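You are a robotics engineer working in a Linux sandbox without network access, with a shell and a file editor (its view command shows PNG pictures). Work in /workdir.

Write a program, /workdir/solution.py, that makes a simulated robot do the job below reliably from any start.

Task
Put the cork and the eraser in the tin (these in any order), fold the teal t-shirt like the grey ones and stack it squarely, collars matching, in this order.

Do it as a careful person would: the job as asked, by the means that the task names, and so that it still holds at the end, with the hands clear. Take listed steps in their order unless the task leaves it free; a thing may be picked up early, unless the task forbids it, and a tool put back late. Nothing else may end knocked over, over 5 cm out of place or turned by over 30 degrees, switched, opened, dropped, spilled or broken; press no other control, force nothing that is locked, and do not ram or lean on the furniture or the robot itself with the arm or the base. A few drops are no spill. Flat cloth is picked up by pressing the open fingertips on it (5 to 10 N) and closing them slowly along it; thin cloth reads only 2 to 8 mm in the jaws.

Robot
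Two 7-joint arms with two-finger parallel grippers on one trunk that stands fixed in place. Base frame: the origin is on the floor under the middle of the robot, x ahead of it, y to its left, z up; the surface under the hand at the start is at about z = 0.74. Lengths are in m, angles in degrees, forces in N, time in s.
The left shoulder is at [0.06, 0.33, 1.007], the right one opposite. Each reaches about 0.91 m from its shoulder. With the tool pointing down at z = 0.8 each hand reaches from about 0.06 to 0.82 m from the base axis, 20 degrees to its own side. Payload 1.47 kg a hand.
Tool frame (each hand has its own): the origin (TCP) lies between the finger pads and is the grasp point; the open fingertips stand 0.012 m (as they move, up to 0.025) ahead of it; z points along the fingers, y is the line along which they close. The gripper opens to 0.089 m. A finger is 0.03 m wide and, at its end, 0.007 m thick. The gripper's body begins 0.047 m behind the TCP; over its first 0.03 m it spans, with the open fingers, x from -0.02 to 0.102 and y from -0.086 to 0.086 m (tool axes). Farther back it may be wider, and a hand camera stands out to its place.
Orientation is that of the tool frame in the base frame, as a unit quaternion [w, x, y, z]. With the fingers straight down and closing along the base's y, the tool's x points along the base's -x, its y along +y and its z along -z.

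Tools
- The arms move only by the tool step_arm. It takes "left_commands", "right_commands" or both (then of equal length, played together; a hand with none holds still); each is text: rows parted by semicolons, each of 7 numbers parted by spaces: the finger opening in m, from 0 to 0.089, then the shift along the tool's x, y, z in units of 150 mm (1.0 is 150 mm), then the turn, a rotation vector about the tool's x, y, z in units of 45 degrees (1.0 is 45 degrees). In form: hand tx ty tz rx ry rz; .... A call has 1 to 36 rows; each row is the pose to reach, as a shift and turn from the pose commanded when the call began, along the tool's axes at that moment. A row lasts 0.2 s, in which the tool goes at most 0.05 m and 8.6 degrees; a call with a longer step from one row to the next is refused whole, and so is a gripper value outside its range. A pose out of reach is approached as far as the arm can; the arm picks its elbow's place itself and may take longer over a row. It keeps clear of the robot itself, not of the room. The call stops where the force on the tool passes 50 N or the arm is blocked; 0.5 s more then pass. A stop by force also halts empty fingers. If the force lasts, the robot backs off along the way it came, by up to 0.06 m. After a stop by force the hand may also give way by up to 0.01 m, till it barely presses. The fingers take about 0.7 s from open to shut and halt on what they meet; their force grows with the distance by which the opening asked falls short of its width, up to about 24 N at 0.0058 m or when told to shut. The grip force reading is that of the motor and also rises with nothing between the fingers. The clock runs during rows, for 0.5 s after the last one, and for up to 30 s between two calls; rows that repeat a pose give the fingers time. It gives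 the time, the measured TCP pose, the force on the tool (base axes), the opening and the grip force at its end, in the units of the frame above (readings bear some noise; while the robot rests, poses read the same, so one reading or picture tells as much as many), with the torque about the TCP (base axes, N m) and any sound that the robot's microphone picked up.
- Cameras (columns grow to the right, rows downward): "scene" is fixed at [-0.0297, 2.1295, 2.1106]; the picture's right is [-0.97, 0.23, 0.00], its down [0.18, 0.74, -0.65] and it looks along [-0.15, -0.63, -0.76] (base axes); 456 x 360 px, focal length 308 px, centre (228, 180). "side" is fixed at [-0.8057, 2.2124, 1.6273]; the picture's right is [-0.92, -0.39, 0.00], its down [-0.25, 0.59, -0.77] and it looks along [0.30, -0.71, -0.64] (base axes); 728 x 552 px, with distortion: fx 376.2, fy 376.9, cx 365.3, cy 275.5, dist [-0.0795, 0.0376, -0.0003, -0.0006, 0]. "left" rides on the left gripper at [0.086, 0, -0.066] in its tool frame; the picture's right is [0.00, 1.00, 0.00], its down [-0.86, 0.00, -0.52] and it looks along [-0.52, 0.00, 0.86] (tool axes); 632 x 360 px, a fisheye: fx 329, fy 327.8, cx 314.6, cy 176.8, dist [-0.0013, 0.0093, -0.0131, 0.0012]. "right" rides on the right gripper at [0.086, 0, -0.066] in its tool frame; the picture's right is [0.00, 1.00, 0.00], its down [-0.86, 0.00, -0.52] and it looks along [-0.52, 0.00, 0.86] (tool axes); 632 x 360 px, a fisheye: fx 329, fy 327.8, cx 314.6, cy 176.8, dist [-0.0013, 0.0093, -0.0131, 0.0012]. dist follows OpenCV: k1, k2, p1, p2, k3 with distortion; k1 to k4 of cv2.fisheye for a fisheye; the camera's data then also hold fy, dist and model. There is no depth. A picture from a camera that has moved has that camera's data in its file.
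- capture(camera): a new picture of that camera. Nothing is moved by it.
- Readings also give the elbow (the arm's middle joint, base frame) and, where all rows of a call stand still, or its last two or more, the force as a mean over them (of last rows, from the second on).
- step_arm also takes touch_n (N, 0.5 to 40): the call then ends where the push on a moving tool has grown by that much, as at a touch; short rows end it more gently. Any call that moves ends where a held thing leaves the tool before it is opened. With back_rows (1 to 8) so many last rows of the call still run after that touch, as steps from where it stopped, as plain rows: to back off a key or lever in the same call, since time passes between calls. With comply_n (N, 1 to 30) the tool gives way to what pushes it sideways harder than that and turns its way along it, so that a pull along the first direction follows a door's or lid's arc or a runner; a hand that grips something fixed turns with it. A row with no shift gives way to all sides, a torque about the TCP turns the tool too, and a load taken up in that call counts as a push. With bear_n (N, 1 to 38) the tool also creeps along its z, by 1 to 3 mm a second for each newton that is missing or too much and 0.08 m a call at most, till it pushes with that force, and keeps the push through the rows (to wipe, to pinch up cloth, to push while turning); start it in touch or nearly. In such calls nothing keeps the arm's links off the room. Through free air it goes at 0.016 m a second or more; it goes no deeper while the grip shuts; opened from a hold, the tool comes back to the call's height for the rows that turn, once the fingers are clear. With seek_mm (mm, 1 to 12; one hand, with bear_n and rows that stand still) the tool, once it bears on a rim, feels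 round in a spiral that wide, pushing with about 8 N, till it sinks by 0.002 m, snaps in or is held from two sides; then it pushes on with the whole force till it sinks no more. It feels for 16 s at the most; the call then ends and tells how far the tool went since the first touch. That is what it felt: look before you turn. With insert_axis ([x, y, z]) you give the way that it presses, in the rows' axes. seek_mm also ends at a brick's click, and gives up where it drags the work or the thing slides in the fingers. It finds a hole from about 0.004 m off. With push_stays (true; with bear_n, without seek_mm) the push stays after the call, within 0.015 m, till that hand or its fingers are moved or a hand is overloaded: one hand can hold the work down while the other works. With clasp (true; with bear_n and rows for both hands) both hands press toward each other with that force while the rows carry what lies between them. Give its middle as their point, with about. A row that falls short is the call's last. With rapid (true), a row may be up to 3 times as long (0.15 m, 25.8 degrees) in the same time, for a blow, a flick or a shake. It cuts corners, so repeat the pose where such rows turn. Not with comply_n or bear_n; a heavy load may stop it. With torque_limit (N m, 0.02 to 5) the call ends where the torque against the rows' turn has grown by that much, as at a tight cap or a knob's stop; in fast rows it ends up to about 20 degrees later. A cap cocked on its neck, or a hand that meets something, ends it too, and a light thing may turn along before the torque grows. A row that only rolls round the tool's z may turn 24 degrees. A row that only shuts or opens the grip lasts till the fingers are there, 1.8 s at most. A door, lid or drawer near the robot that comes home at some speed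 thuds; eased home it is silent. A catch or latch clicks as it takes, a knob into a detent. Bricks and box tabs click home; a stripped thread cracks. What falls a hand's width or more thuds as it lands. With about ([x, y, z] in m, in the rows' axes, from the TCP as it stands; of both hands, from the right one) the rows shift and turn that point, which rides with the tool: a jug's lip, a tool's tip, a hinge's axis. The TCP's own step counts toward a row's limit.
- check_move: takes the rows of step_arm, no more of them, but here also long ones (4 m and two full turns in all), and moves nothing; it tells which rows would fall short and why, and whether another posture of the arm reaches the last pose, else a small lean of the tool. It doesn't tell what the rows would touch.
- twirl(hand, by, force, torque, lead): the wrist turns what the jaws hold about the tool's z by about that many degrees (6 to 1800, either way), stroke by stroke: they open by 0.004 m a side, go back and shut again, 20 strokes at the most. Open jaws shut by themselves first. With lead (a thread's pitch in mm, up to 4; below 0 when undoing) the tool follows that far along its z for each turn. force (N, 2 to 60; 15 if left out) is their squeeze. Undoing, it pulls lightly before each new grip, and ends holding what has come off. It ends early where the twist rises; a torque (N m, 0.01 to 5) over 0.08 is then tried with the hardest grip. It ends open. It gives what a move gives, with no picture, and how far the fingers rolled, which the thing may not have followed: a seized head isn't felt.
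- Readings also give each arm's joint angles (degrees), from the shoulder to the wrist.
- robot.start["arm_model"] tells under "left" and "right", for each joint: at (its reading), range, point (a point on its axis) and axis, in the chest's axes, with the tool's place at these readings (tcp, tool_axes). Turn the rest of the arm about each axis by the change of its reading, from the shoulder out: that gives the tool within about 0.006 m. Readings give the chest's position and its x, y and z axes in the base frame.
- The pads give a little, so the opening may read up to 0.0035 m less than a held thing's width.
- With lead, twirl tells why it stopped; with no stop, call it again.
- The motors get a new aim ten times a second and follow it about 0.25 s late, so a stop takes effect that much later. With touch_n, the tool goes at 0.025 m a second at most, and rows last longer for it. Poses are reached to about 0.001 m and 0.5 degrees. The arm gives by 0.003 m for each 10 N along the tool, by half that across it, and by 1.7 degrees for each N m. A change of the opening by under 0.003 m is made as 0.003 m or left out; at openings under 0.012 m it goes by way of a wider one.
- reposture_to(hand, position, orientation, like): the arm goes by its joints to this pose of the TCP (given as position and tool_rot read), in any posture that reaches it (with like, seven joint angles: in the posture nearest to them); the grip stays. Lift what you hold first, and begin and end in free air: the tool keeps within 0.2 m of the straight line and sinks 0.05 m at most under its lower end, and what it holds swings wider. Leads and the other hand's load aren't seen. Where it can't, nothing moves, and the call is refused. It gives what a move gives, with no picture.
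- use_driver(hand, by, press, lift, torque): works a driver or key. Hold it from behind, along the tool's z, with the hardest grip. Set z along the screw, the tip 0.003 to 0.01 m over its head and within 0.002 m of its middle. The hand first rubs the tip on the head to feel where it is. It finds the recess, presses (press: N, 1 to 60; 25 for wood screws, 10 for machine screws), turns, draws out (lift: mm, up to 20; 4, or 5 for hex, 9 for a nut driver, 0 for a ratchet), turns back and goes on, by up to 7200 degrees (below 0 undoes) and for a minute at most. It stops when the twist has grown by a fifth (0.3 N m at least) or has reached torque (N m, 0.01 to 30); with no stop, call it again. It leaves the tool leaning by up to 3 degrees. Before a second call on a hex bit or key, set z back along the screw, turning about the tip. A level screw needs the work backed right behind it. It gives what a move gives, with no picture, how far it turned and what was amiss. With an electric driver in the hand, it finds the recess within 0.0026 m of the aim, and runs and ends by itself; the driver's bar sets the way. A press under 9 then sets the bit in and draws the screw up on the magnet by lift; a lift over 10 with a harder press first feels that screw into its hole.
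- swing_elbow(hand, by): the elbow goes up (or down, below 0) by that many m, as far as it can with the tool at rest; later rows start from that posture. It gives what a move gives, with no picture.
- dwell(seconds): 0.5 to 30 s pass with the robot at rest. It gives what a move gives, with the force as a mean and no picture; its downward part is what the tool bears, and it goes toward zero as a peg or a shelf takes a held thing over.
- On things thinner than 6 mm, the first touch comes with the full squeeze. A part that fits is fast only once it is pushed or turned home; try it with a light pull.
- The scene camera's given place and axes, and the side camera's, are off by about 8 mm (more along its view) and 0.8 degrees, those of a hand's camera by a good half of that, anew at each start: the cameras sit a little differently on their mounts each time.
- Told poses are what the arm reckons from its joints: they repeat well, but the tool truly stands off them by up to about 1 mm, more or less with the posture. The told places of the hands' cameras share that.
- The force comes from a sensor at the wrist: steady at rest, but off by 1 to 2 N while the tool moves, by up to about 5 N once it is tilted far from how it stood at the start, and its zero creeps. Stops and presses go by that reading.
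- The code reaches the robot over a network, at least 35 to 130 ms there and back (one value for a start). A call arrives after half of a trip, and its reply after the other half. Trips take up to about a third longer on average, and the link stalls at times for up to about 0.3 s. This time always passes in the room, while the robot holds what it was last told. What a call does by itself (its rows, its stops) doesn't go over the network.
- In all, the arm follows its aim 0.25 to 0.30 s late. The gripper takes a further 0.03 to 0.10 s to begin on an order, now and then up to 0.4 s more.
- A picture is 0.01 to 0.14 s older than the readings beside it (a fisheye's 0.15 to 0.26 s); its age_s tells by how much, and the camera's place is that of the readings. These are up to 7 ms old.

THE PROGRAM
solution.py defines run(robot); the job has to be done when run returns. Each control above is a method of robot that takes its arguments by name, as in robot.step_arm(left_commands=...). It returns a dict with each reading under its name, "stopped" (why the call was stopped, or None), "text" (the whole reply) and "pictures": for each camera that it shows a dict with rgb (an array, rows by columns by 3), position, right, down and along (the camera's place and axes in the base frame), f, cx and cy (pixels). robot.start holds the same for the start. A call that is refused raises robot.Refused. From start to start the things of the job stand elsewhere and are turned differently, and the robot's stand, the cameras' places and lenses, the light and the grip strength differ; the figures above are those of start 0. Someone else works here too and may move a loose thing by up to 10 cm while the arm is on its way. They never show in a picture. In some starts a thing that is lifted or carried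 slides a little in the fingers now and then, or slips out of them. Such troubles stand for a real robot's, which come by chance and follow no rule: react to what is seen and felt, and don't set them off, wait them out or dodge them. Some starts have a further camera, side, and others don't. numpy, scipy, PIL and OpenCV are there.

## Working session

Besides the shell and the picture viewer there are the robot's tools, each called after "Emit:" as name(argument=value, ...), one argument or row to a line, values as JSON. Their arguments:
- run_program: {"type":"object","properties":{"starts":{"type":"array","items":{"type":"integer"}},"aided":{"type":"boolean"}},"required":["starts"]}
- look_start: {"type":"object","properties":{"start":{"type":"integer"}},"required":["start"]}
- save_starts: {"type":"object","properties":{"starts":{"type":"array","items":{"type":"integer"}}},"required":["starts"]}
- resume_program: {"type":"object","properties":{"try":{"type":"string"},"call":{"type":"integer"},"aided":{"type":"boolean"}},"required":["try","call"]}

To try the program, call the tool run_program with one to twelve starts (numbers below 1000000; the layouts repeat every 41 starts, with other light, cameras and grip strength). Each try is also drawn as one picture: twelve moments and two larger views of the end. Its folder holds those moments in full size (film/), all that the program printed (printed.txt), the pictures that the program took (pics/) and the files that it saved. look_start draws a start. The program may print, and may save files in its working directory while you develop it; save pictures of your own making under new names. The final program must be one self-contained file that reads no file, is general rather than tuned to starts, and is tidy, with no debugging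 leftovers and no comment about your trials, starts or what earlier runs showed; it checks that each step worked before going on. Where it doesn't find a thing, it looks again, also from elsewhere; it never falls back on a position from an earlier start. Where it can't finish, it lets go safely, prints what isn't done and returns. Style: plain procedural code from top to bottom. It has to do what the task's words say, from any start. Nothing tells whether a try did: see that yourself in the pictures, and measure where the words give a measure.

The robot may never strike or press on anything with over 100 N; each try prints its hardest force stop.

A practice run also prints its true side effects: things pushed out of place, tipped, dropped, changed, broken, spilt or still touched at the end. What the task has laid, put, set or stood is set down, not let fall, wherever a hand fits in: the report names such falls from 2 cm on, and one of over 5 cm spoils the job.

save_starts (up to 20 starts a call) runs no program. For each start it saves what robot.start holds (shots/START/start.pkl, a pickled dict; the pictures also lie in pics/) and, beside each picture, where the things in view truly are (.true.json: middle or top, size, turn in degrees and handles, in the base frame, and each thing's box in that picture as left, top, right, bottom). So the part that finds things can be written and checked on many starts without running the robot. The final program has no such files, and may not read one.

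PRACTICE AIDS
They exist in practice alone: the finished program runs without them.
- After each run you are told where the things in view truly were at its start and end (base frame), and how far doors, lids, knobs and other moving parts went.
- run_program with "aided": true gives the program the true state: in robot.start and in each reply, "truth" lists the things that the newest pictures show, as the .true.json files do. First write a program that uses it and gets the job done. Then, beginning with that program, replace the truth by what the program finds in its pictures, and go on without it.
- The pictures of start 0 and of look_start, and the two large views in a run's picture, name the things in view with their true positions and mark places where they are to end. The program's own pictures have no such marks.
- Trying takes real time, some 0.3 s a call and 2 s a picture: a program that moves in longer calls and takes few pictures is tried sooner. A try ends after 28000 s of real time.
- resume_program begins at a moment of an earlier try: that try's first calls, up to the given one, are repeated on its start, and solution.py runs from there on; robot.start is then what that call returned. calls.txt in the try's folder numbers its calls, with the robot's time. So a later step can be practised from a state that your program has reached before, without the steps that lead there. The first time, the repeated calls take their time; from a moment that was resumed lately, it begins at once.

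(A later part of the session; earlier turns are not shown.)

```bash
cd /workdir; mkdir -p dev; cat > dev/summ.py <<'E'
import json,glob,pickle,sys
for s in list(range(44))+[82]:
    T={}
    for c in ['scene','left','right','side']:
        try: j=json.load(open(f'shots/{s}/pics/000_{c}.true.json'))
        except: continue
        for t in j['things']:
            key=(t['name'],tuple(t.get('centre',t.get('top'))))
            T[key]=t
    st=pickle.load(open(f'shots/{s}/start.pkl','rb'))
    print('==',s,st['left_position'],st['right_position'])
    for (n,c),t in T.items():
        if 'shirt' in n and 'folded' not in n:
            print('   ',n,c,'own',[p[:2] for p in t['own_corners']],'neck',t.get('neck'))
        elif n in('cork','eraser','tin') or 'folded' in n:
            print('   ',n,c,t['size'],t['yaw'],t.get('tilt'))
    print('    other:',[(n,c[:2]) for (n,c),t in T.items() if not('shirt' in n or n in('cork','eraser','tin'))][:4])
E
python3 dev/summ.py; python3 -c "import numpy,scipy,cv2,PIL;print(numpy.__version__,scipy.__version__,cv2.__version__,PIL.__version__)"; python3 -c "import matplotlib" ; python3 -c "import mujoco"
```

```text
== 0 [0.4303, 0.1707, 1.0022] [0.4204, -0.1934, 1.055]
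    cork (0.401, -0.205, 0.757) [0.028, 0.028, 0.035] -32.0 0
    tin (0.754, -0.316, 0.744) [0.162, 0.092] -68.0 None
    eraser (0.349, 0.251, 0.748) [0.044, 0.022, 0.016] 150.0 0
    teal t-shirt (0.521, 0.02, 0.742) own [[0.29, -0.146], [0.289, 0.187], [0.636, 0.273], [0.636, -0.232]] neck [0.724, 0.02, 0.742]
    folded grey t-shirt (0.426, -0.428, 0.771) [0.189, 0.229, 0.021] -88.0 0
    folded grey t-shirt (0.436, -0.424, 0.75) [0.189, 0.229, 0.021] -91.0 0
    other: [('palette', (0.393, 0.383)), ('thimble cup', (0.32, 0.381)), ('model cradle', (0.486, 0.41)), ('wooden painting handle', (0.398, 0.453))]
== 1 [0.3717, 0.1242, 1.0753] [0.4304, -0.1712, 1.0512]
    cork (0.355, -0.184, 0.757) [0.028, 0.028, 0.035] -100.0 0
    tin (0.757, -0.277, 0.744) [0.162, 0.092] -104.0 None
    eraser (0.3, 0.3, 0.748) [0.044, 0.022, 0.016] -71.0 0
    teal t-shirt (0.521, 0.07, 0.742) own [[0.29, -0.096], [0.289, 0.237], [0.636, 0.323], [0.636, -0.182]] neck [0.724, 0.07, 0.742]
    folded grey t-shirt (0.465, -0.333, 0.771) [0.189, 0.229, 0.021] -91.0 0
    folded grey t-shirt (0.475, -0.331, 0.75) [0.189, 0.229, 0.021] -94.0 0
    other: [('thimble cup', (0.32, 0.431))]
== 2 [0.4709, 0.1329, 1.0605] [0.415, -0.2034, 1.0446]
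    cork (0.505, -0.217, 0.757) [0.028, 0.028, 0.035] -6.0 0
    tin (0.695, -0.352, 0.744) [0.162, 0.092] -79.0 None
    eraser (0.407, 0.319, 0.748) [0.044, 0.022, 0.016] 170.0 0
    teal t-shirt (0.521, 0.02, 0.742) own [[0.29, -0.146], [0.289, 0.187], [0.636, 0.273], [0.636, -0.232]] neck [0.724, 0.02, 0.742]
    folded grey t-shirt (0.438, -0.415, 0.771) [0.189, 0.229, 0.021] -95.0 0
    folded grey t-shirt (0.448, -0.417, 0.75) [0.189, 0.229, 0.021] -98.0 0
    tin (0.695, -0.352, 0.75) [0.17, 0.1, 0.02] -79.0 0
    other: [('palette', (0.393, 0.383)), ('model cradle', (0.486, 0.41)), ('thimble cup', (0.32, 0.381)), ('coal store', (0.582, 0.44))]
== 3 [0.3831, 0.0794, 1.0628] [0.4128, -0.2088, 1.0262]
    cork (0.42, -0.216, 0.757) [0.028, 0.028, 0.035] -59.0 0
    tin (0.722, -0.368, 0.744) [0.162, 0.092] -96.0 None
    eraser (0.439, 0.238, 0.748) [0.044, 0.022, 0.016] 108.0 0
    teal t-shirt (0.521, 0.02, 0.742) own [[0.29, -0.147], [0.29, 0.186], [0.636, 0.272], [0.636, -0.232]] neck [0.724, 0.02, 0.742]
    folded grey t-shirt (0.449, -0.424, 0.771) [0.189, 0.229, 0.021] -86.0 0
    folded grey t-shirt (0.461, -0.418, 0.75) [0.189, 0.229, 0.021] -89.0 0
    tin (0.722, -0.368, 0.75) [0.17, 0.1, 0.02] -96.0 0
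    other: [('palette', (0.393, 0.383)), ('thimble cup', (0.32, 0.381))]
== 4 [0.4859, 0.258, 0.9926] [0.4764, -0.2409, 1.0036]
    cork (0.368, -0.191, 0.757) [0.028, 0.028, 0.035] -69.0 0
    tin (0.693, -0.264, 0.744) [0.162, 0.092] -106.0 None
    eraser (0.452, 0.342, 0.748) [0.044, 0.022, 0.016] -131.0 0
    teal t-shirt (0.471, 0.07, 0.742) own [[0.24, -0.096], [0.239, 0.237], [0.586, 0.323], [0.586, -0.182]] neck [0.674, 0.07, 0.742]
    folded grey t-shirt (0.386, -0.371, 0.771) [0.189, 0.229, 0.021] -93.0 0
    folded grey t-shirt (0.396, -0.371, 0.75) [0.189, 0.229, 0.021] -95.0 0
    tin (0.693, -0.264, 0.75) [0.17, 0.1, 0.02] -106.0 0
    other: [('model cradle', (0.436, 0.46)), ('coal store', (0.532, 0.49)), ('palette', (0.343, 0.433)), ('wooden painting handle', (0.348, 0.503))]
== 5 [0.4346, 0.1572, 1.0542] [0.3809, -0.263, 1.0726]
    cork (0.487, -0.246, 0.757) [0.028, 0.028, 0.035] 168.0 0
    tin (0.705, -0.346, 0.744) [0.162, 0.092] -80.0 None
    eraser (0.38, 0.256, 0.748) [0.044, 0.022, 0.016] 18.0 0
    teal t-shirt (0.521, 0.02, 0.742) own [[0.29, -0.146], [0.289, 0.187], [0.636, 0.273], [0.636, -0.232]] neck [0.724, 0.02, 0.742]
    folded grey t-shirt (0.399, -0.413, 0.771) [0.189, 0.229, 0.021] -92.0 0
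    folded grey t-shirt (0.409, -0.412, 0.75) [0.189, 0.229, 0.021] -94.0 0
    other: [('palette', (0.393, 0.383)), ('thimble cup', (0.32, 0.381)), ('model cradle', (0.486, 0.41)), ('wooden painting handle', (0.398, 0.453))]
== 6 [0.4501, 0.1083, 1.001] [0.3962, -0.2391, 1.0667]
    cork (0.467, -0.181, 0.757) [0.028, 0.028, 0.035] -3.0 0
    tin (0.648, -0.386, 0.744) [0.162, 0.092] -112.0 None
    eraser (0.38, 0.222, 0.748) [0.044, 0.022, 0.016] 20.0 0
    teal t-shirt (0.471, 0.02, 0.742) own [[0.24, -0.146], [0.239, 0.187], [0.586, 0.273], [0.586, -0.232]] neck [0.674, 0.02, 0.742]
    folded grey t-shirt (0.378, -0.423, 0.771) [0.189, 0.229, 0.021] -88.0 0
    folded grey t-shirt (0.388, -0.419, 0.75) [0.189, 0.229, 0.021] -91.0 0
    tin (0.648, -0.386, 0.75) [0.17, 0.1, 0.02] -112.0 0
    other: [('palette', (0.343, 0.383)), ('model cradle', (0.436, 0.41)), ('thimble cup', (0.27, 0.381)), ('coal store', (0.532, 0.44))]
== 7 [0.4259, 0.1804, 1.0407] [0.3942, -0.2426, 1.0673]
    cork (0.388, -0.223, 0.757) [0.028, 0.028, 0.035] -51.0 0
    tin (0.759, -0.398, 0.744) [0.162, 0.092] -112.0 None
    eraser (0.423, 0.314, 0.748) [0.044, 0.022, 0.016] 24.0 0
    teal t-shirt (0.571, 0.02, 0.742) own [[0.34, -0.146], [0.339, 0.187], [0.686, 0.273], [0.686, -0.232]] neck [0.774, 0.02, 0.742]
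    folded grey t-shirt (0.5, -0.417, 0.771) [0.189, 0.229, 0.021] -89.0 0
    folded grey t-shirt (0.51, -0.413, 0.75) [0.189, 0.229, 0.021] -91.0 0
    other: [('palette', (0.443, 0.383)), ('thimble cup', (0.37, 0.381)), ('wooden painting handle', (0.448, 0.453)), ('model cradle', (0.536, 0.41))]
== 8 [0.4536, 0.092, 1.0138] [0.5091, -0.2432, 0.9865]
    cork (0.326, -0.187, 0.757) [0.028, 0.028, 0.035] -97.0 0
    tin (0.681, -0.417, 0.744) [0.162, 0.092] -80.0 None
    eraser (0.426, 0.25, 0.748) [0.044, 0.022, 0.016] 134.0 0
    teal t-shirt (0.521, 0.02, 0.742) own [[0.29, -0.146], [0.289, 0.187], [0.636, 0.273], [0.636, -0.232]] neck [0.724, 0.02, 0.742]
    folded grey t-shirt (0.441, -0.372, 0.771) [0.189, 0.229, 0.021] -90.0 0
    folded grey t-shirt (0.451, -0.369, 0.75) [0.189, 0.229, 0.021] -93.0 0
    tin (0.681, -0.417, 0.75) [0.17, 0.1, 0.02] -80.0 0
    other: [('palette', (0.393, 0.383)), ('thimble cup', (0.32, 0.381)), ('model cradle', (0.486, 0.41)), ('wooden painting handle', (0.398, 0.453))]
== 9 [0.421, 0.1924, 1.0722] [0.4127, -0.2103, 1.0799]
    cork (0.51, -0.207, 0.757) [0.028, 0.028, 0.035] -146.0 0
    tin (0.736, -0.343, 0.744) [0.162, 0.092] -59.0 None
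    eraser (0.346, 0.354, 0.748) [0.044, 0.022, 0.016] -172.0 0
    teal t-shirt (0.521, 0.07, 0.742) own [[0.29, -0.097], [0.29, 0.236], [0.636, 0.322], [0.636, -0.182]] neck [0.724, 0.07, 0.742]
    folded grey t-shirt (0.444, -0.377, 0.771) [0.189, 0.229, 0.021] -88.0 0
    folded grey t-shirt (0.455, -0.372, 0.75) [0.189, 0.229, 0.021] -90.0 0
    other: [('palette', (0.393, 0.433)), ('thimble cup', (0.32, 0.431)), ('model cradle', (0.486, 0.46)), ('wooden painting handle', (0.398, 0.503))]
== 10 [0.4378, 0.151, 1.0185] [0.4283, -0.1748, 1.0148]
    cork (0.476, -0.197, 0.757) [0.028, 0.028, 0.035] -148.0 0
    tin (0.789, -0.315, 0.744) [0.162, 0.092] -52.0 None
    eraser (0.361, 0.322, 0.748) [0.044, 0.022, 0.016] 40.0 0
    teal t-shirt (0.521, 0.07, 0.742) own [[0.29, -0.096], [0.289, 0.237], [0.636, 0.323], [0.636, -0.182]] neck [0.724, 0.07, 0.742]
    folded grey t-shirt (0.43, -0.354, 0.771) [0.189, 0.229, 0.021] -94.0 0
    folded grey t-shirt (0.44, -0.355, 0.75) [0.189, 0.229, 0.021] -97.0 0
    other: [('palette', (0.393, 0.433)), ('thimble cup', (0.32, 0.431)), ('model cradle', (0.486, 0.46)), ('wooden painting handle', (0.398, 0.503))]
== 11 [0.4362, 0.1548, 1.0715] [0.4343, -0.1598, 1.068]
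    cork (0.32, -0.166, 0.757) [0.028, 0.028, 0.035] -106.0 0
    tin (0.652, -0.258, 0.744) [0.162, 0.092] -89.0 None
    eraser (0.432, 0.353, 0.748) [0.044, 0.022, 0.016] -26.0 0
    teal t-shirt (0.471, 0.07, 0.742) own [[0.24, -0.097], [0.24, 0.236], [0.586, 0.322], [0.586, -0.182]] neck [0.674, 0.07, 0.742]
    folded grey t-shirt (0.364, -0.332, 0.771) [0.189, 0.229, 0.021] -108.0 0
    folded grey t-shirt (0.373, -0.33, 0.75) [0.189, 0.229, 0.021] -111.0 0
    tin (0.652, -0.258, 0.75) [0.17, 0.1, 0.02] -89.0 0
    other: [('palette', (0.343, 0.433)), ('model cradle', (0.436, 0.46))]
== 12 [0.4289, 0.1759, 1.0104] [0.4802, -0.2342, 1.0024]
    cork (0.386, -0.178, 0.757) [0.028, 0.028, 0.035] -106.0 0
    tin (0.746, -0.298, 0.744) [0.162, 0.092] -94.0 None
    eraser (0.333, 0.295, 0.748) [0.044, 0.022, 0.016] 4.0 0
    teal t-shirt (0.471, 0.07, 0.742) own [[0.24, -0.096], [0.239, 0.237], [0.586, 0.323], [0.586, -0.182]] neck [0.674, 0.07, 0.742]
    folded grey t-shirt (0.467, -0.327, 0.771) [0.189, 0.229, 0.021] -96.0 0
    folded grey t-shirt (0.477, -0.33, 0.75) [0.189, 0.229, 0.021] -98.0 0
    tin (0.746, -0.298, 0.75) [0.17, 0.1, 0.02] -94.0 0
    other: [('palette', (0.343, 0.433)), ('model cradle', (0.436, 0.46)), ('thimble cup', (0.27, 0.431)), ('coal store', (0.532, 0.49))]
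== 13 [0.4297, 0.1723, 1.019] [0.4375, -0.1528, 1.061]
    cork (0.285, -0.148, 0.757) [0.028, 0.028, 0.035] -7.0 0
    tin (0.675, -0.327, 0.744) [0.162, 0.092] -110.0 None
    eraser (0.35, 0.274, 0.748) [0.044, 0.022, 0.016] 9.0 0
    teal t-shirt (0.471, 0.07, 0.742) own [[0.24, -0.097], [0.24, 0.236], [0.586, 0.322], [0.586, -0.182]] neck [0.674, 0.07, 0.742]
    folded grey t-shirt (0.393, -0.368, 0.771) [0.189, 0.229, 0.021] -91.0 0
    folded grey t-shirt (0.403, -0.366, 0.75) [0.189, 0.229, 0.021] -93.0 0
    tin (0.675, -0.327, 0.75) [0.17, 0.1, 0.02] -110.0 0
    other: [('palette', (0.343, 0.433)), ('model cradle', (0.436, 0.46)), ('thimble cup', (0.27, 0.431)), ('coal store', (0.532, 0.49))]
== 14 [0.421, 0.1927, 1.0821] [0.4237, -0.1879, 1.0386]
    cork (0.265, -0.117, 0.757) [0.028, 0.028, 0.035] -174.0 0
    tin (0.688, -0.297, 0.744) [0.162, 0.092] -62.0 None
    eraser (0.324, 0.283, 0.748) [0.044, 0.022, 0.016] 16.0 0
    teal t-shirt (0.471, 0.07, 0.742) own [[0.24, -0.096], [0.239, 0.237], [0.586, 0.323], [0.586, -0.182]] neck [0.674, 0.07, 0.742]
    folded grey t-shirt (0.398, -0.367, 0.771) [0.189, 0.229, 0.021] -93.0 0
    folded grey t-shirt (0.408, -0.367, 0.75) [0.189, 0.229, 0.021] -95.0 0
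    tin (0.688, -0.297, 0.75) [0.17, 0.1, 0.02] -62.0 0
    other: [('palette', (0.343, 0.433)), ('model cradle', (0.436, 0.46)), ('thimble cup', (0.27, 0.431)), ('coal store', (0.532, 0.49))]
== 15 [0.4321, 0.1655, 0.9973] [0.4163, -0.2016, 1.0324]
    cork (0.438, -0.161, 0.757) [0.028, 0.028, 0.035] -109.0 0
    tin (0.797, -0.28, 0.744) [0.162, 0.092] -110.0 None
    eraser (0.433, 0.346, 0.748) [0.044, 0.022, 0.016] -50.0 0
    teal t-shirt (0.521, 0.07, 0.742) own [[0.29, -0.097], [0.29, 0.236], [0.636, 0.322], [0.636, -0.182]] neck [0.724, 0.07, 0.742]
    folded grey t-shirt (0.533, -0.335, 0.771) [0.189, 0.229, 0.021] -65.0 0
    folded grey t-shirt (0.54, -0.329, 0.75) [0.189, 0.229, 0.021] -67.0 0
    other: [('palette', (0.393, 0.433)), ('thimble cup', (0.32, 0.431)), ('model cradle', (0.486, 0.46)), ('wooden painting handle', (0.398, 0.503))]
== 16 [0.4482, 0.1147, 1.0114] [0.4373, -0.3065, 1.0065]
    cork (0.324, -0.216, 0.757) [0.028, 0.028, 0.035] 66.0 0
    tin (0.691, -0.373, 0.744) [0.162, 0.092] -102.0 None
    eraser (0.393, 0.235, 0.748) [0.044, 0.022, 0.016] 66.0 0
    teal t-shirt (0.471, 0.02, 0.742) own [[0.24, -0.146], [0.239, 0.187], [0.586, 0.273], [0.586, -0.232]] neck [0.674, 0.02, 0.742]
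    folded grey t-shirt (0.386, -0.427, 0.771) [0.189, 0.229, 0.021] -89.0 0
    folded grey t-shirt (0.396, -0.424, 0.75) [0.189, 0.229, 0.021] -92.0 0
    tin (0.691, -0.373, 0.75) [0.17, 0.1, 0.02] -102.0 0
    other: [('palette', (0.343, 0.383)), ('model cradle', (0.436, 0.41)), ('thimble cup', (0.27, 0.381)), ('coal store', (0.532, 0.44))]
== 17 [0.4259, 0.1798, 1.0152] [0.3715, -0.1243, 1.0823]
    cork (0.369, -0.204, 0.757) [0.028, 0.028, 0.035] 112.0 0
    tin (0.724, -0.339, 0.744) [0.162, 0.092] -77.0 None
    eraser (0.496, 0.338, 0.748) [0.044, 0.022, 0.016] 33.0 0
    teal t-shirt (0.571, 0.07, 0.742) own [[0.34, -0.097], [0.34, 0.236], [0.686, 0.322], [0.686, -0.182]] neck [0.774, 0.07, 0.742]
    folded grey t-shirt (0.5, -0.368, 0.771) [0.189, 0.229, 0.021] -89.0 0
    folded grey t-shirt (0.51, -0.364, 0.75) [0.189, 0.229, 0.021] -91.0 0
    other: [('palette', (0.443, 0.433)), ('thimble cup', (0.37, 0.431)), ('model cradle', (0.536, 0.46)), ('wooden painting handle', (0.448, 0.503))]
== 18 [0.5551, 0.2074, 0.9807] [0.5743, -0.2147, 0.9799]
    cork (0.294, -0.181, 0.757) [0.028, 0.028, 0.035] 57.0 0
    tin (0.683, -0.309, 0.744) [0.162, 0.092] -71.0 None
    eraser (0.4, 0.349, 0.748) [0.044, 0.022, 0.016] -103.0 0
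    teal t-shirt (0.471, 0.07, 0.742) own [[0.24, -0.096], [0.239, 0.237], [0.586, 0.323], [0.586, -0.182]] neck [0.674, 0.07, 0.742]
    tin (0.683, -0.309, 0.75) [0.17, 0.1, 0.02] -71.0 0
    folded grey t-shirt (0.393, -0.374, 0.771) [0.189, 0.229, 0.021] -87.0 0
    folded grey t-shirt (0.404, -0.368, 0.75) [0.189, 0.229, 0.021] -89.0 0
    other: [('coal store', (0.532, 0.49)), ('model cradle', (0.436, 0.46)), ('palette', (0.343, 0.433)), ('wooden painting handle', (0.348, 0.503))]
== 19 [0.3815, 0.0895, 1.0802] [0.5059, -0.3365, 0.9951]
    cork (0.479, -0.307, 0.757) [0.028, 0.028, 0.035] -143.0 0
    tin (0.665, -0.447, 0.744) [0.162, 0.092] -74.0 None
    eraser (0.447, 0.236, 0.748) [0.044, 0.022, 0.016] -69.0 0
    teal t-shirt (0.471, -0.03, 0.742) own [[0.24, -0.196], [0.239, 0.137], [0.586, 0.223], [0.586, -0.282]] neck [0.674, -0.03, 0.742]
    folded grey t-shirt (0.4, -0.467, 0.771) [0.189, 0.229, 0.021] -82.0 0
    folded grey t-shirt (0.412, -0.456, 0.75) [0.189, 0.229, 0.021] -84.0 0
    tin (0.665, -0.447, 0.75) [0.17, 0.1, 0.02] -74.0 0
    other: [('palette', (0.343, 0.333)), ('thimble cup', (0.27, 0.331)), ('model cradle', (0.436, 0.36)), ('wooden painting handle', (0.348, 0.403))]
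== 20 [0.4342, 0.1597, 1.0391] [0.4419, -0.1359, 1.043]
    cork (0.42, -0.122, 0.757) [0.028, 0.028, 0.035] -55.0 0
    tin (0.697, -0.286, 0.744) [0.162, 0.092] -91.0 None
    eraser (0.256, 0.272, 0.748) [0.044, 0.022, 0.016] -64.0 0
    teal t-shirt (0.471, 0.07, 0.742) own [[0.24, -0.097], [0.24, 0.236], [0.586, 0.322], [0.586, -0.182]] neck [0.674, 0.07, 0.742]
    folded grey t-shirt (0.375, -0.337, 0.771) [0.189, 0.229, 0.021] -78.0 0
    folded grey t-shirt (0.385, -0.324, 0.75) [0.189, 0.229, 0.021] -81.0 0
    tin (0.697, -0.286, 0.75) [0.17, 0.1, 0.02] -91.0 0
    other: [('palette', (0.343, 0.433)), ('model cradle', (0.436, 0.46)), ('thimble cup', (0.27, 0.431)), ('coal store', (0.532, 0.49))]
== 21 [0.4484, 0.1148, 1.0511] [0.4158, -0.2049, 1.0402]
    cork (0.372, -0.227, 0.757) [0.028, 0.028, 0.035] -13.0 0
    tin (0.726, -0.398, 0.744) [0.162, 0.092] -105.0 None
    eraser (0.515, 0.256, 0.748) [0.044, 0.022, 0.016] -84.0 0
    teal t-shirt (0.521, 0.02, 0.742) own [[0.29, -0.146], [0.289, 0.187], [0.636, 0.273], [0.636, -0.232]] neck [0.724, 0.02, 0.742]
    folded grey t-shirt (0.437, -0.425, 0.771) [0.189, 0.229, 0.021] -89.0 0
< truncated lines 188-206 >
...ette', (0.393, 0.433)), ('thimble cup', (0.32, 0.431)), ('model cradle', (0.486, 0.46))]
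== 24 [0.557, 0.2305, 0.9842] [0.4306, -0.1713, 1.0607]
    cork (0.396, -0.179, 0.757) [0.028, 0.028, 0.035] -78.0 0
    tin (0.706, -0.255, 0.744) [0.162, 0.092] -108.0 None
    eraser (0.245, 0.295, 0.748) [0.044, 0.022, 0.016] -155.0 0
    teal t-shirt (0.471, 0.07, 0.742) own [[0.24, -0.096], [0.239, 0.237], [0.586, 0.323], [0.586, -0.182]] neck [0.674, 0.07, 0.742]
    folded grey t-shirt (0.429, -0.343, 0.771) [0.189, 0.229, 0.021] -83.0 0
    folded grey t-shirt (0.441, -0.334, 0.75) [0.189, 0.229, 0.021] -86.0 0
    tin (0.706, -0.255, 0.75) [0.17, 0.1, 0.02] -108.0 0
    other: [('coal store', (0.532, 0.49)), ('model cradle', (0.436, 0.46)), ('palette', (0.343, 0.433)), ('wooden painting handle', (0.348, 0.503))]
== 25 [0.4385, 0.1475, 1.0172] [0.4315, -0.1674, 1.0677]
    cork (0.397, -0.174, 0.757) [0.028, 0.028, 0.035] -127.0 0
    tin (0.719, -0.325, 0.744) [0.162, 0.092] -104.0 None
    eraser (0.301, 0.333, 0.748) [0.044, 0.022, 0.016] 162.0 0
    teal t-shirt (0.521, 0.02, 0.742) own [[0.29, -0.146], [0.289, 0.187], [0.636, 0.273], [0.636, -0.232]] neck [0.724, 0.02, 0.742]
    folded grey t-shirt (0.45, -0.418, 0.771) [0.189, 0.229, 0.021] -91.0 0
    folded grey t-shirt (0.46, -0.417, 0.75) [0.189, 0.229, 0.021] -94.0 0
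    other: [('palette', (0.393, 0.383)), ('thimble cup', (0.32, 0.381)), ('model cradle', (0.486, 0.41)), ('wooden painting handle', (0.398, 0.453))]
== 26 [0.4179, 0.1989, 1.0818] [0.5517, -0.2493, 0.9856]
    cork (0.447, -0.167, 0.757) [0.028, 0.028, 0.035] -66.0 0
    tin (0.679, -0.35, 0.744) [0.162, 0.092] -60.0 None
    eraser (0.379, 0.31, 0.748) [0.044, 0.022, 0.016] 3.0 0
    teal t-shirt (0.471, 0.07, 0.742) own [[0.24, -0.096], [0.239, 0.237], [0.586, 0.323], [0.586, -0.182]] neck [0.674, 0.07, 0.742]
    tin (0.679, -0.35, 0.75) [0.17, 0.1, 0.02] -60.0 0
    folded grey t-shirt (0.344, -0.376, 0.771) [0.189, 0.229, 0.021] -90.0 0
    folded grey t-shirt (0.354, -0.373, 0.75) [0.189, 0.229, 0.021] -93.0 0
    other: [('palette', (0.343, 0.433)), ('model cradle', (0.436, 0.46)), ('thimble cup', (0.27, 0.431)), ('coal store', (0.532, 0.49))]
== 27 [0.4356, 0.1573, 0.9901] [0.5075, -0.3224, 1.0424]
    cork (0.443, -0.175, 0.757) [0.028, 0.028, 0.035] -88.0 0
    tin (0.723, -0.33, 0.744) [0.162, 0.092] -90.0 None
    eraser (0.453, 0.242, 0.748) [0.044, 0.022, 0.016] -109.0 0
    teal t-shirt (0.571, 0.02, 0.742) own [[0.34, -0.147], [0.34, 0.186], [0.686, 0.272], [0.686, -0.232]] neck [0.774, 0.02, 0.742]
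    folded grey t-shirt (0.505, -0.376, 0.771) [0.189, 0.229, 0.021] -92.0 0
    folded grey t-shirt (0.515, -0.375, 0.75) [0.189, 0.229, 0.021] -95.0 0
    tin (0.723, -0.33, 0.75) [0.17, 0.1, 0.02] -90.0 0
    other: [('palette', (0.443, 0.383)), ('thimble cup', (0.37, 0.381)), ('model cradle', (0.536, 0.41)), ('wooden painting handle', (0.448, 0.453))]
== 28 [0.437, 0.1523, 1.0666] [0.4455, -0.2772, 1.0007]
    cork (0.357, -0.219, 0.757) [0.028, 0.028, 0.035] -106.0 0
    tin (0.714, -0.365, 0.744) [0.162, 0.092] -112.0 None
    eraser (0.362, 0.3, 0.748) [0.044, 0.022, 0.016] 27.0 0
    teal t-shirt (0.521, 0.02, 0.742) own [[0.29, -0.146], [0.289, 0.187], [0.636, 0.273], [0.636, -0.232]] neck [0.724, 0.02, 0.742]
    folded grey t-shirt (0.42, -0.388, 0.771) [0.189, 0.229, 0.021] -82.0 0
    folded grey t-shirt (0.431, -0.377, 0.75) [0.189, 0.229, 0.021] -84.0 0
    tin (0.714, -0.365, 0.75) [0.17, 0.1, 0.02] -112.0 0
    other: [('palette', (0.393, 0.383)), ('thimble cup', (0.32, 0.381)), ('model cradle', (0.486, 0.41)), ('wooden painting handle', (0.398, 0.453))]
== 29 [0.4372, 0.1519, 1.0355] [0.488, -0.3029, 0.9827]
    cork (0.381, -0.227, 0.757) [0.028, 0.028, 0.035] 117.0 0
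    tin (0.696, -0.39, 0.744) [0.162, 0.092] -73.0 None
    eraser (0.511, 0.335, 0.748) [0.044, 0.022, 0.016] 121.0 0
    teal t-shirt (0.521, 0.02, 0.742) own [[0.29, -0.147], [0.29, 0.186], [0.636, 0.272], [0.636, -0.232]] neck [0.724, 0.02, 0.742]
    folded grey t-shirt (0.444, -0.425, 0.771) [0.189, 0.229, 0.021] -87.0 0
    folded grey t-shirt (0.455, -0.42, 0.75) [0.189, 0.229, 0.021] -90.0 0
    tin (0.696, -0.39, 0.75) [0.17, 0.1, 0.02] -73.0 0
    other: [('palette', (0.393, 0.383)), ('thimble cup', (0.32, 0.381)), ('model cradle', (0.486, 0.41)), ('wooden painting handle', (0.398, 0.453))]
== 30 [0.4398, 0.1427, 1.0199] [0.417, -0.2, 1.0607]
    cork (0.266, -0.164, 0.757) [0.028, 0.028, 0.035] -95.0 0
    tin (0.647, -0.295, 0.744) [0.162, 0.092] -103.0 None
    eraser (0.405, 0.318, 0.748) [0.044, 0.022, 0.016] -56.0 0
    teal t-shirt (0.471, 0.07, 0.742) own [[0.24, -0.096], [0.239, 0.237], [0.586, 0.323], [0.586, -0.182]] neck [0.674, 0.07, 0.742]
    folded grey t-shirt (0.355, -0.31, 0.771) [0.189, 0.229, 0.021] -97.0 0
    folded grey t-shirt (0.365, -0.314, 0.75) [0.189, 0.229, 0.021] -100.0 0
    tin (0.647, -0.295, 0.75) [0.17, 0.1, 0.02] -103.0 0
    other: [('palette', (0.343, 0.433)), ('model cradle', (0.436, 0.46)), ('thimble cup', (0.27, 0.431)), ('coal store', (0.532, 0.49))]
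== 31 [0.4188, 0.1964, 1.0354] [0.4309, -0.1696, 1.0099]
    cork (0.317, -0.17, 0.757) [0.028, 0.028, 0.035] -17.0 0
    tin (0.719, -0.293, 0.744) [0.162, 0.092] -126.0 None
    eraser (0.437, 0.332, 0.748) [0.044, 0.022, 0.016] 85.0 0
    teal t-shirt (0.471, 0.07, 0.742) own [[0.24, -0.096], [0.239, 0.237], [0.586, 0.323], [0.586, -0.182]] neck [0.674, 0.07, 0.742]
    folded grey t-shirt (0.388, -0.369, 0.771) [0.189, 0.229, 0.021] -89.0 0
    folded grey t-shirt (0.398, -0.366, 0.75) [0.189, 0.229, 0.021] -92.0 0
    tin (0.719, -0.293, 0.75) [0.17, 0.1, 0.02] -126.0 0
    other: [('palette', (0.343, 0.433)), ('model cradle', (0.436, 0.46)), ('thimble cup', (0.27, 0.431)), ('coal store', (0.532, 0.49))]
== 32 [0.4879, 0.1405, 0.9766] [0.5289, -0.2507, 0.9867]
    cork (0.345, -0.155, 0.757) [0.028, 0.028, 0.035] 8.0 0
    tin (0.743, -0.331, 0.744) [0.162, 0.092] -113.0 None
    eraser (0.369, 0.288, 0.748) [0.044, 0.022, 0.016] -103.0 0
    teal t-shirt (0.521, 0.07, 0.742) own [[0.29, -0.096], [0.289, 0.237], [0.636, 0.323], [0.636, -0.182]] neck [0.724, 0.07, 0.742]
    folded grey t-shirt (0.48, -0.334, 0.771) [0.189, 0.229, 0.021] -94.0 0
    folded grey t-shirt (0.49, -0.334, 0.75) [0.189, 0.229, 0.021] -96.0 0
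    tin (0.743, -0.331, 0.75) [0.17, 0.1, 0.02] -113.0 0
    other: [('palette', (0.393, 0.433)), ('model cradle', (0.486, 0.46)), ('thimble cup', (0.32, 0.431)), ('coal store', (0.582, 0.49))]
== 33 [0.4308, 0.1688, 1.0018] [0.5104, -0.2302, 0.9979]
    cork (0.25, -0.122, 0.757) [0.028, 0.028, 0.035] -76.0 0
    tin (0.684, -0.305, 0.744) [0.162, 0.092] -74.0 None
    eraser (0.307, 0.276, 0.748) [0.044, 0.022, 0.016] -16.0 0
    teal t-shirt (0.471, 0.07, 0.742) own [[0.24, -0.096], [0.239, 0.237], [0.586, 0.323], [0.586, -0.182]] neck [0.674, 0.07, 0.742]
    folded grey t-shirt (0.408, -0.339, 0.771) [0.189, 0.229, 0.021] -100.0 0
    folded grey t-shirt (0.418, -0.342, 0.75) [0.189, 0.229, 0.021] -102.0 0
    tin (0.684, -0.305, 0.75) [0.17, 0.1, 0.02] -74.0 0
    other: [('palette', (0.343, 0.433)), ('model cradle', (0.436, 0.46)), ('thimble cup', (0.27, 0.431)), ('coal store', (0.532, 0.49))]
== 34 [0.4318, 0.1656, 0.999] [0.5015, -0.2729, 0.9898]
    cork (0.297, -0.217, 0.757) [0.028, 0.028, 0.035] -174.0 0
    tin (0.642, -0.347, 0.744) [0.162, 0.092] -113.0 None
    eraser (0.35, 0.347, 0.748) [0.044, 0.022, 0.016] 146.0 0
    teal t-shirt (0.471, 0.07, 0.742) own [[0.24, -0.097], [0.24, 0.236], [0.586, 0.322], [0.586, -0.182]] neck [0.674, 0.07, 0.742]
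    folded grey t-shirt (0.4, -0.368, 0.771) [0.189, 0.229, 0.021] -89.0 0
    folded grey t-shirt (0.41, -0.364, 0.75) [0.189, 0.229, 0.021] -91.0 0
    tin (0.642, -0.347, 0.75) [0.17, 0.1, 0.02] -113.0 0
    other: [('palette', (0.343, 0.433)), ('model cradle', (0.436, 0.46)), ('thimble cup', (0.27, 0.431)), ('coal store', (0.532, 0.49))]
== 35 [0.3893, 0.0415, 1.0546] [0.381, -0.2624, 1.0655]
    cork (0.348, -0.299, 0.757) [0.028, 0.028, 0.035] -104.0 0
    tin (0.664, -0.41, 0.744) [0.162, 0.092] -96.0 None
    eraser (0.277, 0.258, 0.748) [0.044, 0.022, 0.016] 140.0 0
    teal t-shirt (0.471, -0.03, 0.742) own [[0.24, -0.197], [0.24, 0.136], [0.586, 0.222], [0.586, -0.282]] neck [0.674, -0.03, 0.742]
    folded grey t-shirt (0.438, -0.457, 0.771) [0.189, 0.229, 0.021] -93.0 0
    folded grey t-shirt (0.448, -0.456, 0.75) [0.189, 0.229, 0.021] -95.0 0
    other: [('palette', (0.343, 0.333)), ('thimble cup', (0.27, 0.331)), ('model cradle', (0.436, 0.36))]
== 36 [0.4318, 0.1662, 1.0518] [0.42, -0.1947, 1.0827]
    cork (0.327, -0.202, 0.757) [0.028, 0.028, 0.035] -60.0 0
    tin (0.728, -0.319, 0.744) [0.162, 0.092] -98.0 None
    eraser (0.278, 0.307, 0.748) [0.044, 0.022, 0.016] 116.0 0
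    teal t-shirt (0.471, 0.07, 0.742) own [[0.24, -0.096], [0.239, 0.237], [0.586, 0.323], [0.586, -0.182]] neck [0.674, 0.07, 0.742]
    folded grey t-shirt (0.495, -0.34, 0.771) [0.189, 0.229, 0.021] -89.0 0
    folded grey t-shirt (0.505, -0.335, 0.75) [0.189, 0.229, 0.021] -91.0 0
    other: [('palette', (0.343, 0.433)), ('model cradle', (0.436, 0.46)), ('thimble cup', (0.27, 0.431)), ('coal store', (0.532, 0.49))]
== 37 [0.3748, 0.1142, 1.079] [0.4401, -0.2166, 1.0033]
    cork (0.255, -0.208, 0.757) [0.028, 0.028, 0.035] -103.0 0
    tin (0.698, -0.328, 0.744) [0.162, 0.092] -56.0 None
    eraser (0.274, 0.293, 0.748) [0.044, 0.022, 0.016] -137.0 0
    teal t-shirt (0.471, 0.07, 0.742) own [[0.24, -0.096], [0.239, 0.237], [0.586, 0.323], [0.586, -0.182]] neck [0.674, 0.07, 0.742]
    folded grey t-shirt (0.403, -0.363, 0.771) [0.189, 0.229, 0.021] -95.0 0
    folded grey t-shirt (0.413, -0.365, 0.75) [0.189, 0.229, 0.021] -98.0 0
    tin (0.698, -0.328, 0.75) [0.17, 0.1, 0.02] -56.0 0
    other: []
== 38 [0.4384, 0.1476, 1.0311] [0.4281, -0.1754, 1.0202]
    cork (0.359, -0.199, 0.757) [0.028, 0.028, 0.035] -80.0 0
    tin (0.779, -0.291, 0.744) [0.162, 0.092] -87.0 None
    eraser (0.372, 0.331, 0.748) [0.044, 0.022, 0.016] -95.0 0
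    teal t-shirt (0.521, 0.07, 0.742) own [[0.29, -0.096], [0.289, 0.237], [0.636, 0.323], [0.636, -0.182]] neck [0.724, 0.07, 0.742]
    folded grey t-shirt (0.45, -0.368, 0.771) [0.189, 0.229, 0.021] -89.0 0
    folded grey t-shirt (0.46, -0.363, 0.75) [0.189, 0.229, 0.021] -91.0 0
    other: [('palette', (0.393, 0.433)), ('thimble cup', (0.32, 0.431)), ('model cradle', (0.486, 0.46)), ('wooden painting handle', (0.398, 0.503))]
== 39 [0.4324, 0.1652, 0.9928] [0.4291, -0.1731, 1.0279]
    cork (0.461, -0.204, 0.757) [0.028, 0.028, 0.035] -60.0 0
    tin (0.641, -0.286, 0.744) [0.162, 0.092] -81.0 None
    eraser (0.299, 0.362, 0.748) [0.044, 0.022, 0.016] -112.0 0
    teal t-shirt (0.471, 0.07, 0.742) own [[0.24, -0.096], [0.239, 0.237], [0.586, 0.323], [0.586, -0.182]] neck [0.674, 0.07, 0.742]
    folded grey t-shirt (0.37, -0.356, 0.771) [0.189, 0.229, 0.021] -93.0 0
    folded grey t-shirt (0.38, -0.356, 0.75) [0.189, 0.229, 0.021] -95.0 0
    tin (0.641, -0.286, 0.75) [0.17, 0.1, 0.02] -81.0 0
    other: [('palette', (0.343, 0.433)), ('model cradle', (0.436, 0.46)), ('thimble cup', (0.27, 0.431)), ('coal store', (0.532, 0.49))]
== 40 [0.4449, 0.1282, 1.0287] [0.4867, -0.2691, 1.0143]
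    cork (0.438, -0.228, 0.757) [0.028, 0.028, 0.035] 58.0 0
    tin (0.717, -0.382, 0.744) [0.162, 0.092] -69.0 None
    eraser (0.309, 0.265, 0.748) [0.044, 0.022, 0.016] 62.0 0
    teal t-shirt (0.521, 0.02, 0.742) own [[0.29, -0.146], [0.289, 0.187], [0.636, 0.273], [0.636, -0.232]] neck [0.724, 0.02, 0.742]
    folded grey t-shirt (0.435, -0.425, 0.771) [0.189, 0.229, 0.021] -89.0 0
    folded grey t-shirt (0.445, -0.421, 0.75) [0.189, 0.229, 0.021] -91.0 0
    tin (0.717, -0.382, 0.75) [0.17, 0.1, 0.02] -69.0 0
    other: [('palette', (0.393, 0.383)), ('thimble cup', (0.32, 0.381)), ('model cradle', (0.486, 0.41)), ('wooden painting handle', (0.398, 0.453))]
== 41 [0.5554, 0.2275, 0.9749] [0.4277, -0.1764, 1.0695]
    cork (0.401, -0.205, 0.757) [0.028, 0.028, 0.035] -32.0 0
    tin (0.754, -0.316, 0.744) [0.162, 0.092] -68.0 None
    eraser (0.349, 0.251, 0.748) [0.044, 0.022, 0.016] 150.0 0
    teal t-shirt (0.521, 0.02, 0.742) own [[0.29, -0.146], [0.289, 0.187], [0.636, 0.273], [0.636, -0.232]] neck [0.724, 0.02, 0.742]
    folded grey t-shirt (0.426, -0.428, 0.771) [0.189, 0.229, 0.021] -88.0 0
    folded grey t-shirt (0.436, -0.424, 0.75) [0.189, 0.229, 0.021] -91.0 0
    other: [('coal store', (0.582, 0.44)), ('model cradle', (0.486, 0.41)), ('palette', (0.393, 0.383)), ('wooden painting handle', (0.398, 0.453))]
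== 42 [0.4707, 0.2513, 0.9748] [0.5413, -0.2206, 0.9802]
    cork (0.355, -0.184, 0.757) [0.028, 0.028, 0.035] -100.0 0
    tin (0.756, -0.278, 0.744) [0.162, 0.092] -104.0 None
    eraser (0.3, 0.3, 0.748) [0.044, 0.022, 0.016] -71.0 0
    teal t-shirt (0.521, 0.07, 0.742) own [[0.29, -0.097], [0.29, 0.236], [0.636, 0.322], [0.636, -0.182]] neck [0.724, 0.07, 0.742]
    folded grey t-shirt (0.465, -0.333, 0.771) [0.189, 0.229, 0.021] -91.0 0
    folded grey t-shirt (0.475, -0.331, 0.75) [0.189, 0.229, 0.021] -94.0 0
    tin (0.756, -0.278, 0.75) [0.17, 0.1, 0.02] -104.0 0
    other: [('palette', (0.393, 0.433)), ('model cradle', (0.486, 0.46)), ('thimble cup', (0.32, 0.431)), ('coal store', (0.582, 0.49))]
== 43 [0.4369, 0.1516, 0.9986] [0.4265, -0.18, 1.0349]
    cork (0.505, -0.217, 0.757) [0.028, 0.028, 0.035] -6.0 0
    tin (0.695, -0.352, 0.744) [0.162, 0.092] -79.0 None
    eraser (0.407, 0.319, 0.748) [0.044, 0.022, 0.016] 170.0 0
    teal t-shirt (0.521, 0.02, 0.742) own [[0.29, -0.146], [0.289, 0.187], [0.636, 0.273], [0.636, -0.232]] neck [0.724, 0.02, 0.742]
    folded grey t-shirt (0.438, -0.415, 0.771) [0.189, 0.229, 0.021] -95.0 0
    folded grey t-shirt (0.448, -0.417, 0.75) [0.189, 0.229, 0.021] -98.0 0
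    tin (0.695, -0.352, 0.75) [0.17, 0.1, 0.02] -79.0 0
    other: [('palette', (0.393, 0.383)), ('thimble cup', (0.32, 0.381)), ('model cradle', (0.486, 0.41)), ('wooden painting handle', (0.398, 0.453))]
== 82 [0.5951, 0.2318, 0.9743] [0.4389, -0.2874, 1.0115]
    cork (0.401, -0.205, 0.757) [0.028, 0.028, 0.035] -32.0 0
    tin (0.754, -0.316, 0.744) [0.162, 0.092] -68.0 None
    eraser (0.349, 0.251, 0.748) [0.044, 0.022, 0.016] 150.0 0
    teal t-shirt (0.521, 0.02, 0.742) own [[0.29, -0.146], [0.289, 0.187], [0.636, 0.273], [0.636, -0.232]] neck [0.724, 0.02, 0.742]
    folded grey t-shirt (0.426, -0.428, 0.771) [0.189, 0.229, 0.021] -88.0 0
    folded grey t-shirt (0.436, -0.424, 0.75) [0.189, 0.229, 0.021] -91.0 0
    tin (0.754, -0.316, 0.75) [0.17, 0.1, 0.02] -68.0 0
    other: [('coal store', (0.582, 0.44)), ('model cradle', (0.486, 0.41)), ('palette', (0.393, 0.383)), ('wooden painting handle', (0.398, 0.453))]
2.3.5 1.16.1 4.12.0 12.3.0Traceback (most recent call last):
  File "<string>", line 1, in <module>
    import matplotlib
ModuleNotFoundError: No module named 'matplotlib'
```

```bash
cd /workdir; python3 -c "import mujoco; print(mujoco.__version__)"; python3 - <<'E'
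import pickle,numpy as np,cv2
rows=[]
for grp,name in [(range(0,12),'a'),(range(12,24),'b'),(range(24,36),'c')]:
    ims=[]
    for s in grp:
        st=pickle.load(open(f'shots/{s}/start.pkl','rb'))
        im=st['pictures']['right']['rgb'][:,:,::-1].copy()
        cv2.putText(im,str(s),(5,350),0,0.8,(0,255,255),2)
        ims.append(im)
    M=np.vstack([np.hstack(ims[i*3:i*3+3]) for i in range(4)])
    cv2.imwrite(f'dev/m_{name}.png',M)
E
```

```text
3.10.0
```

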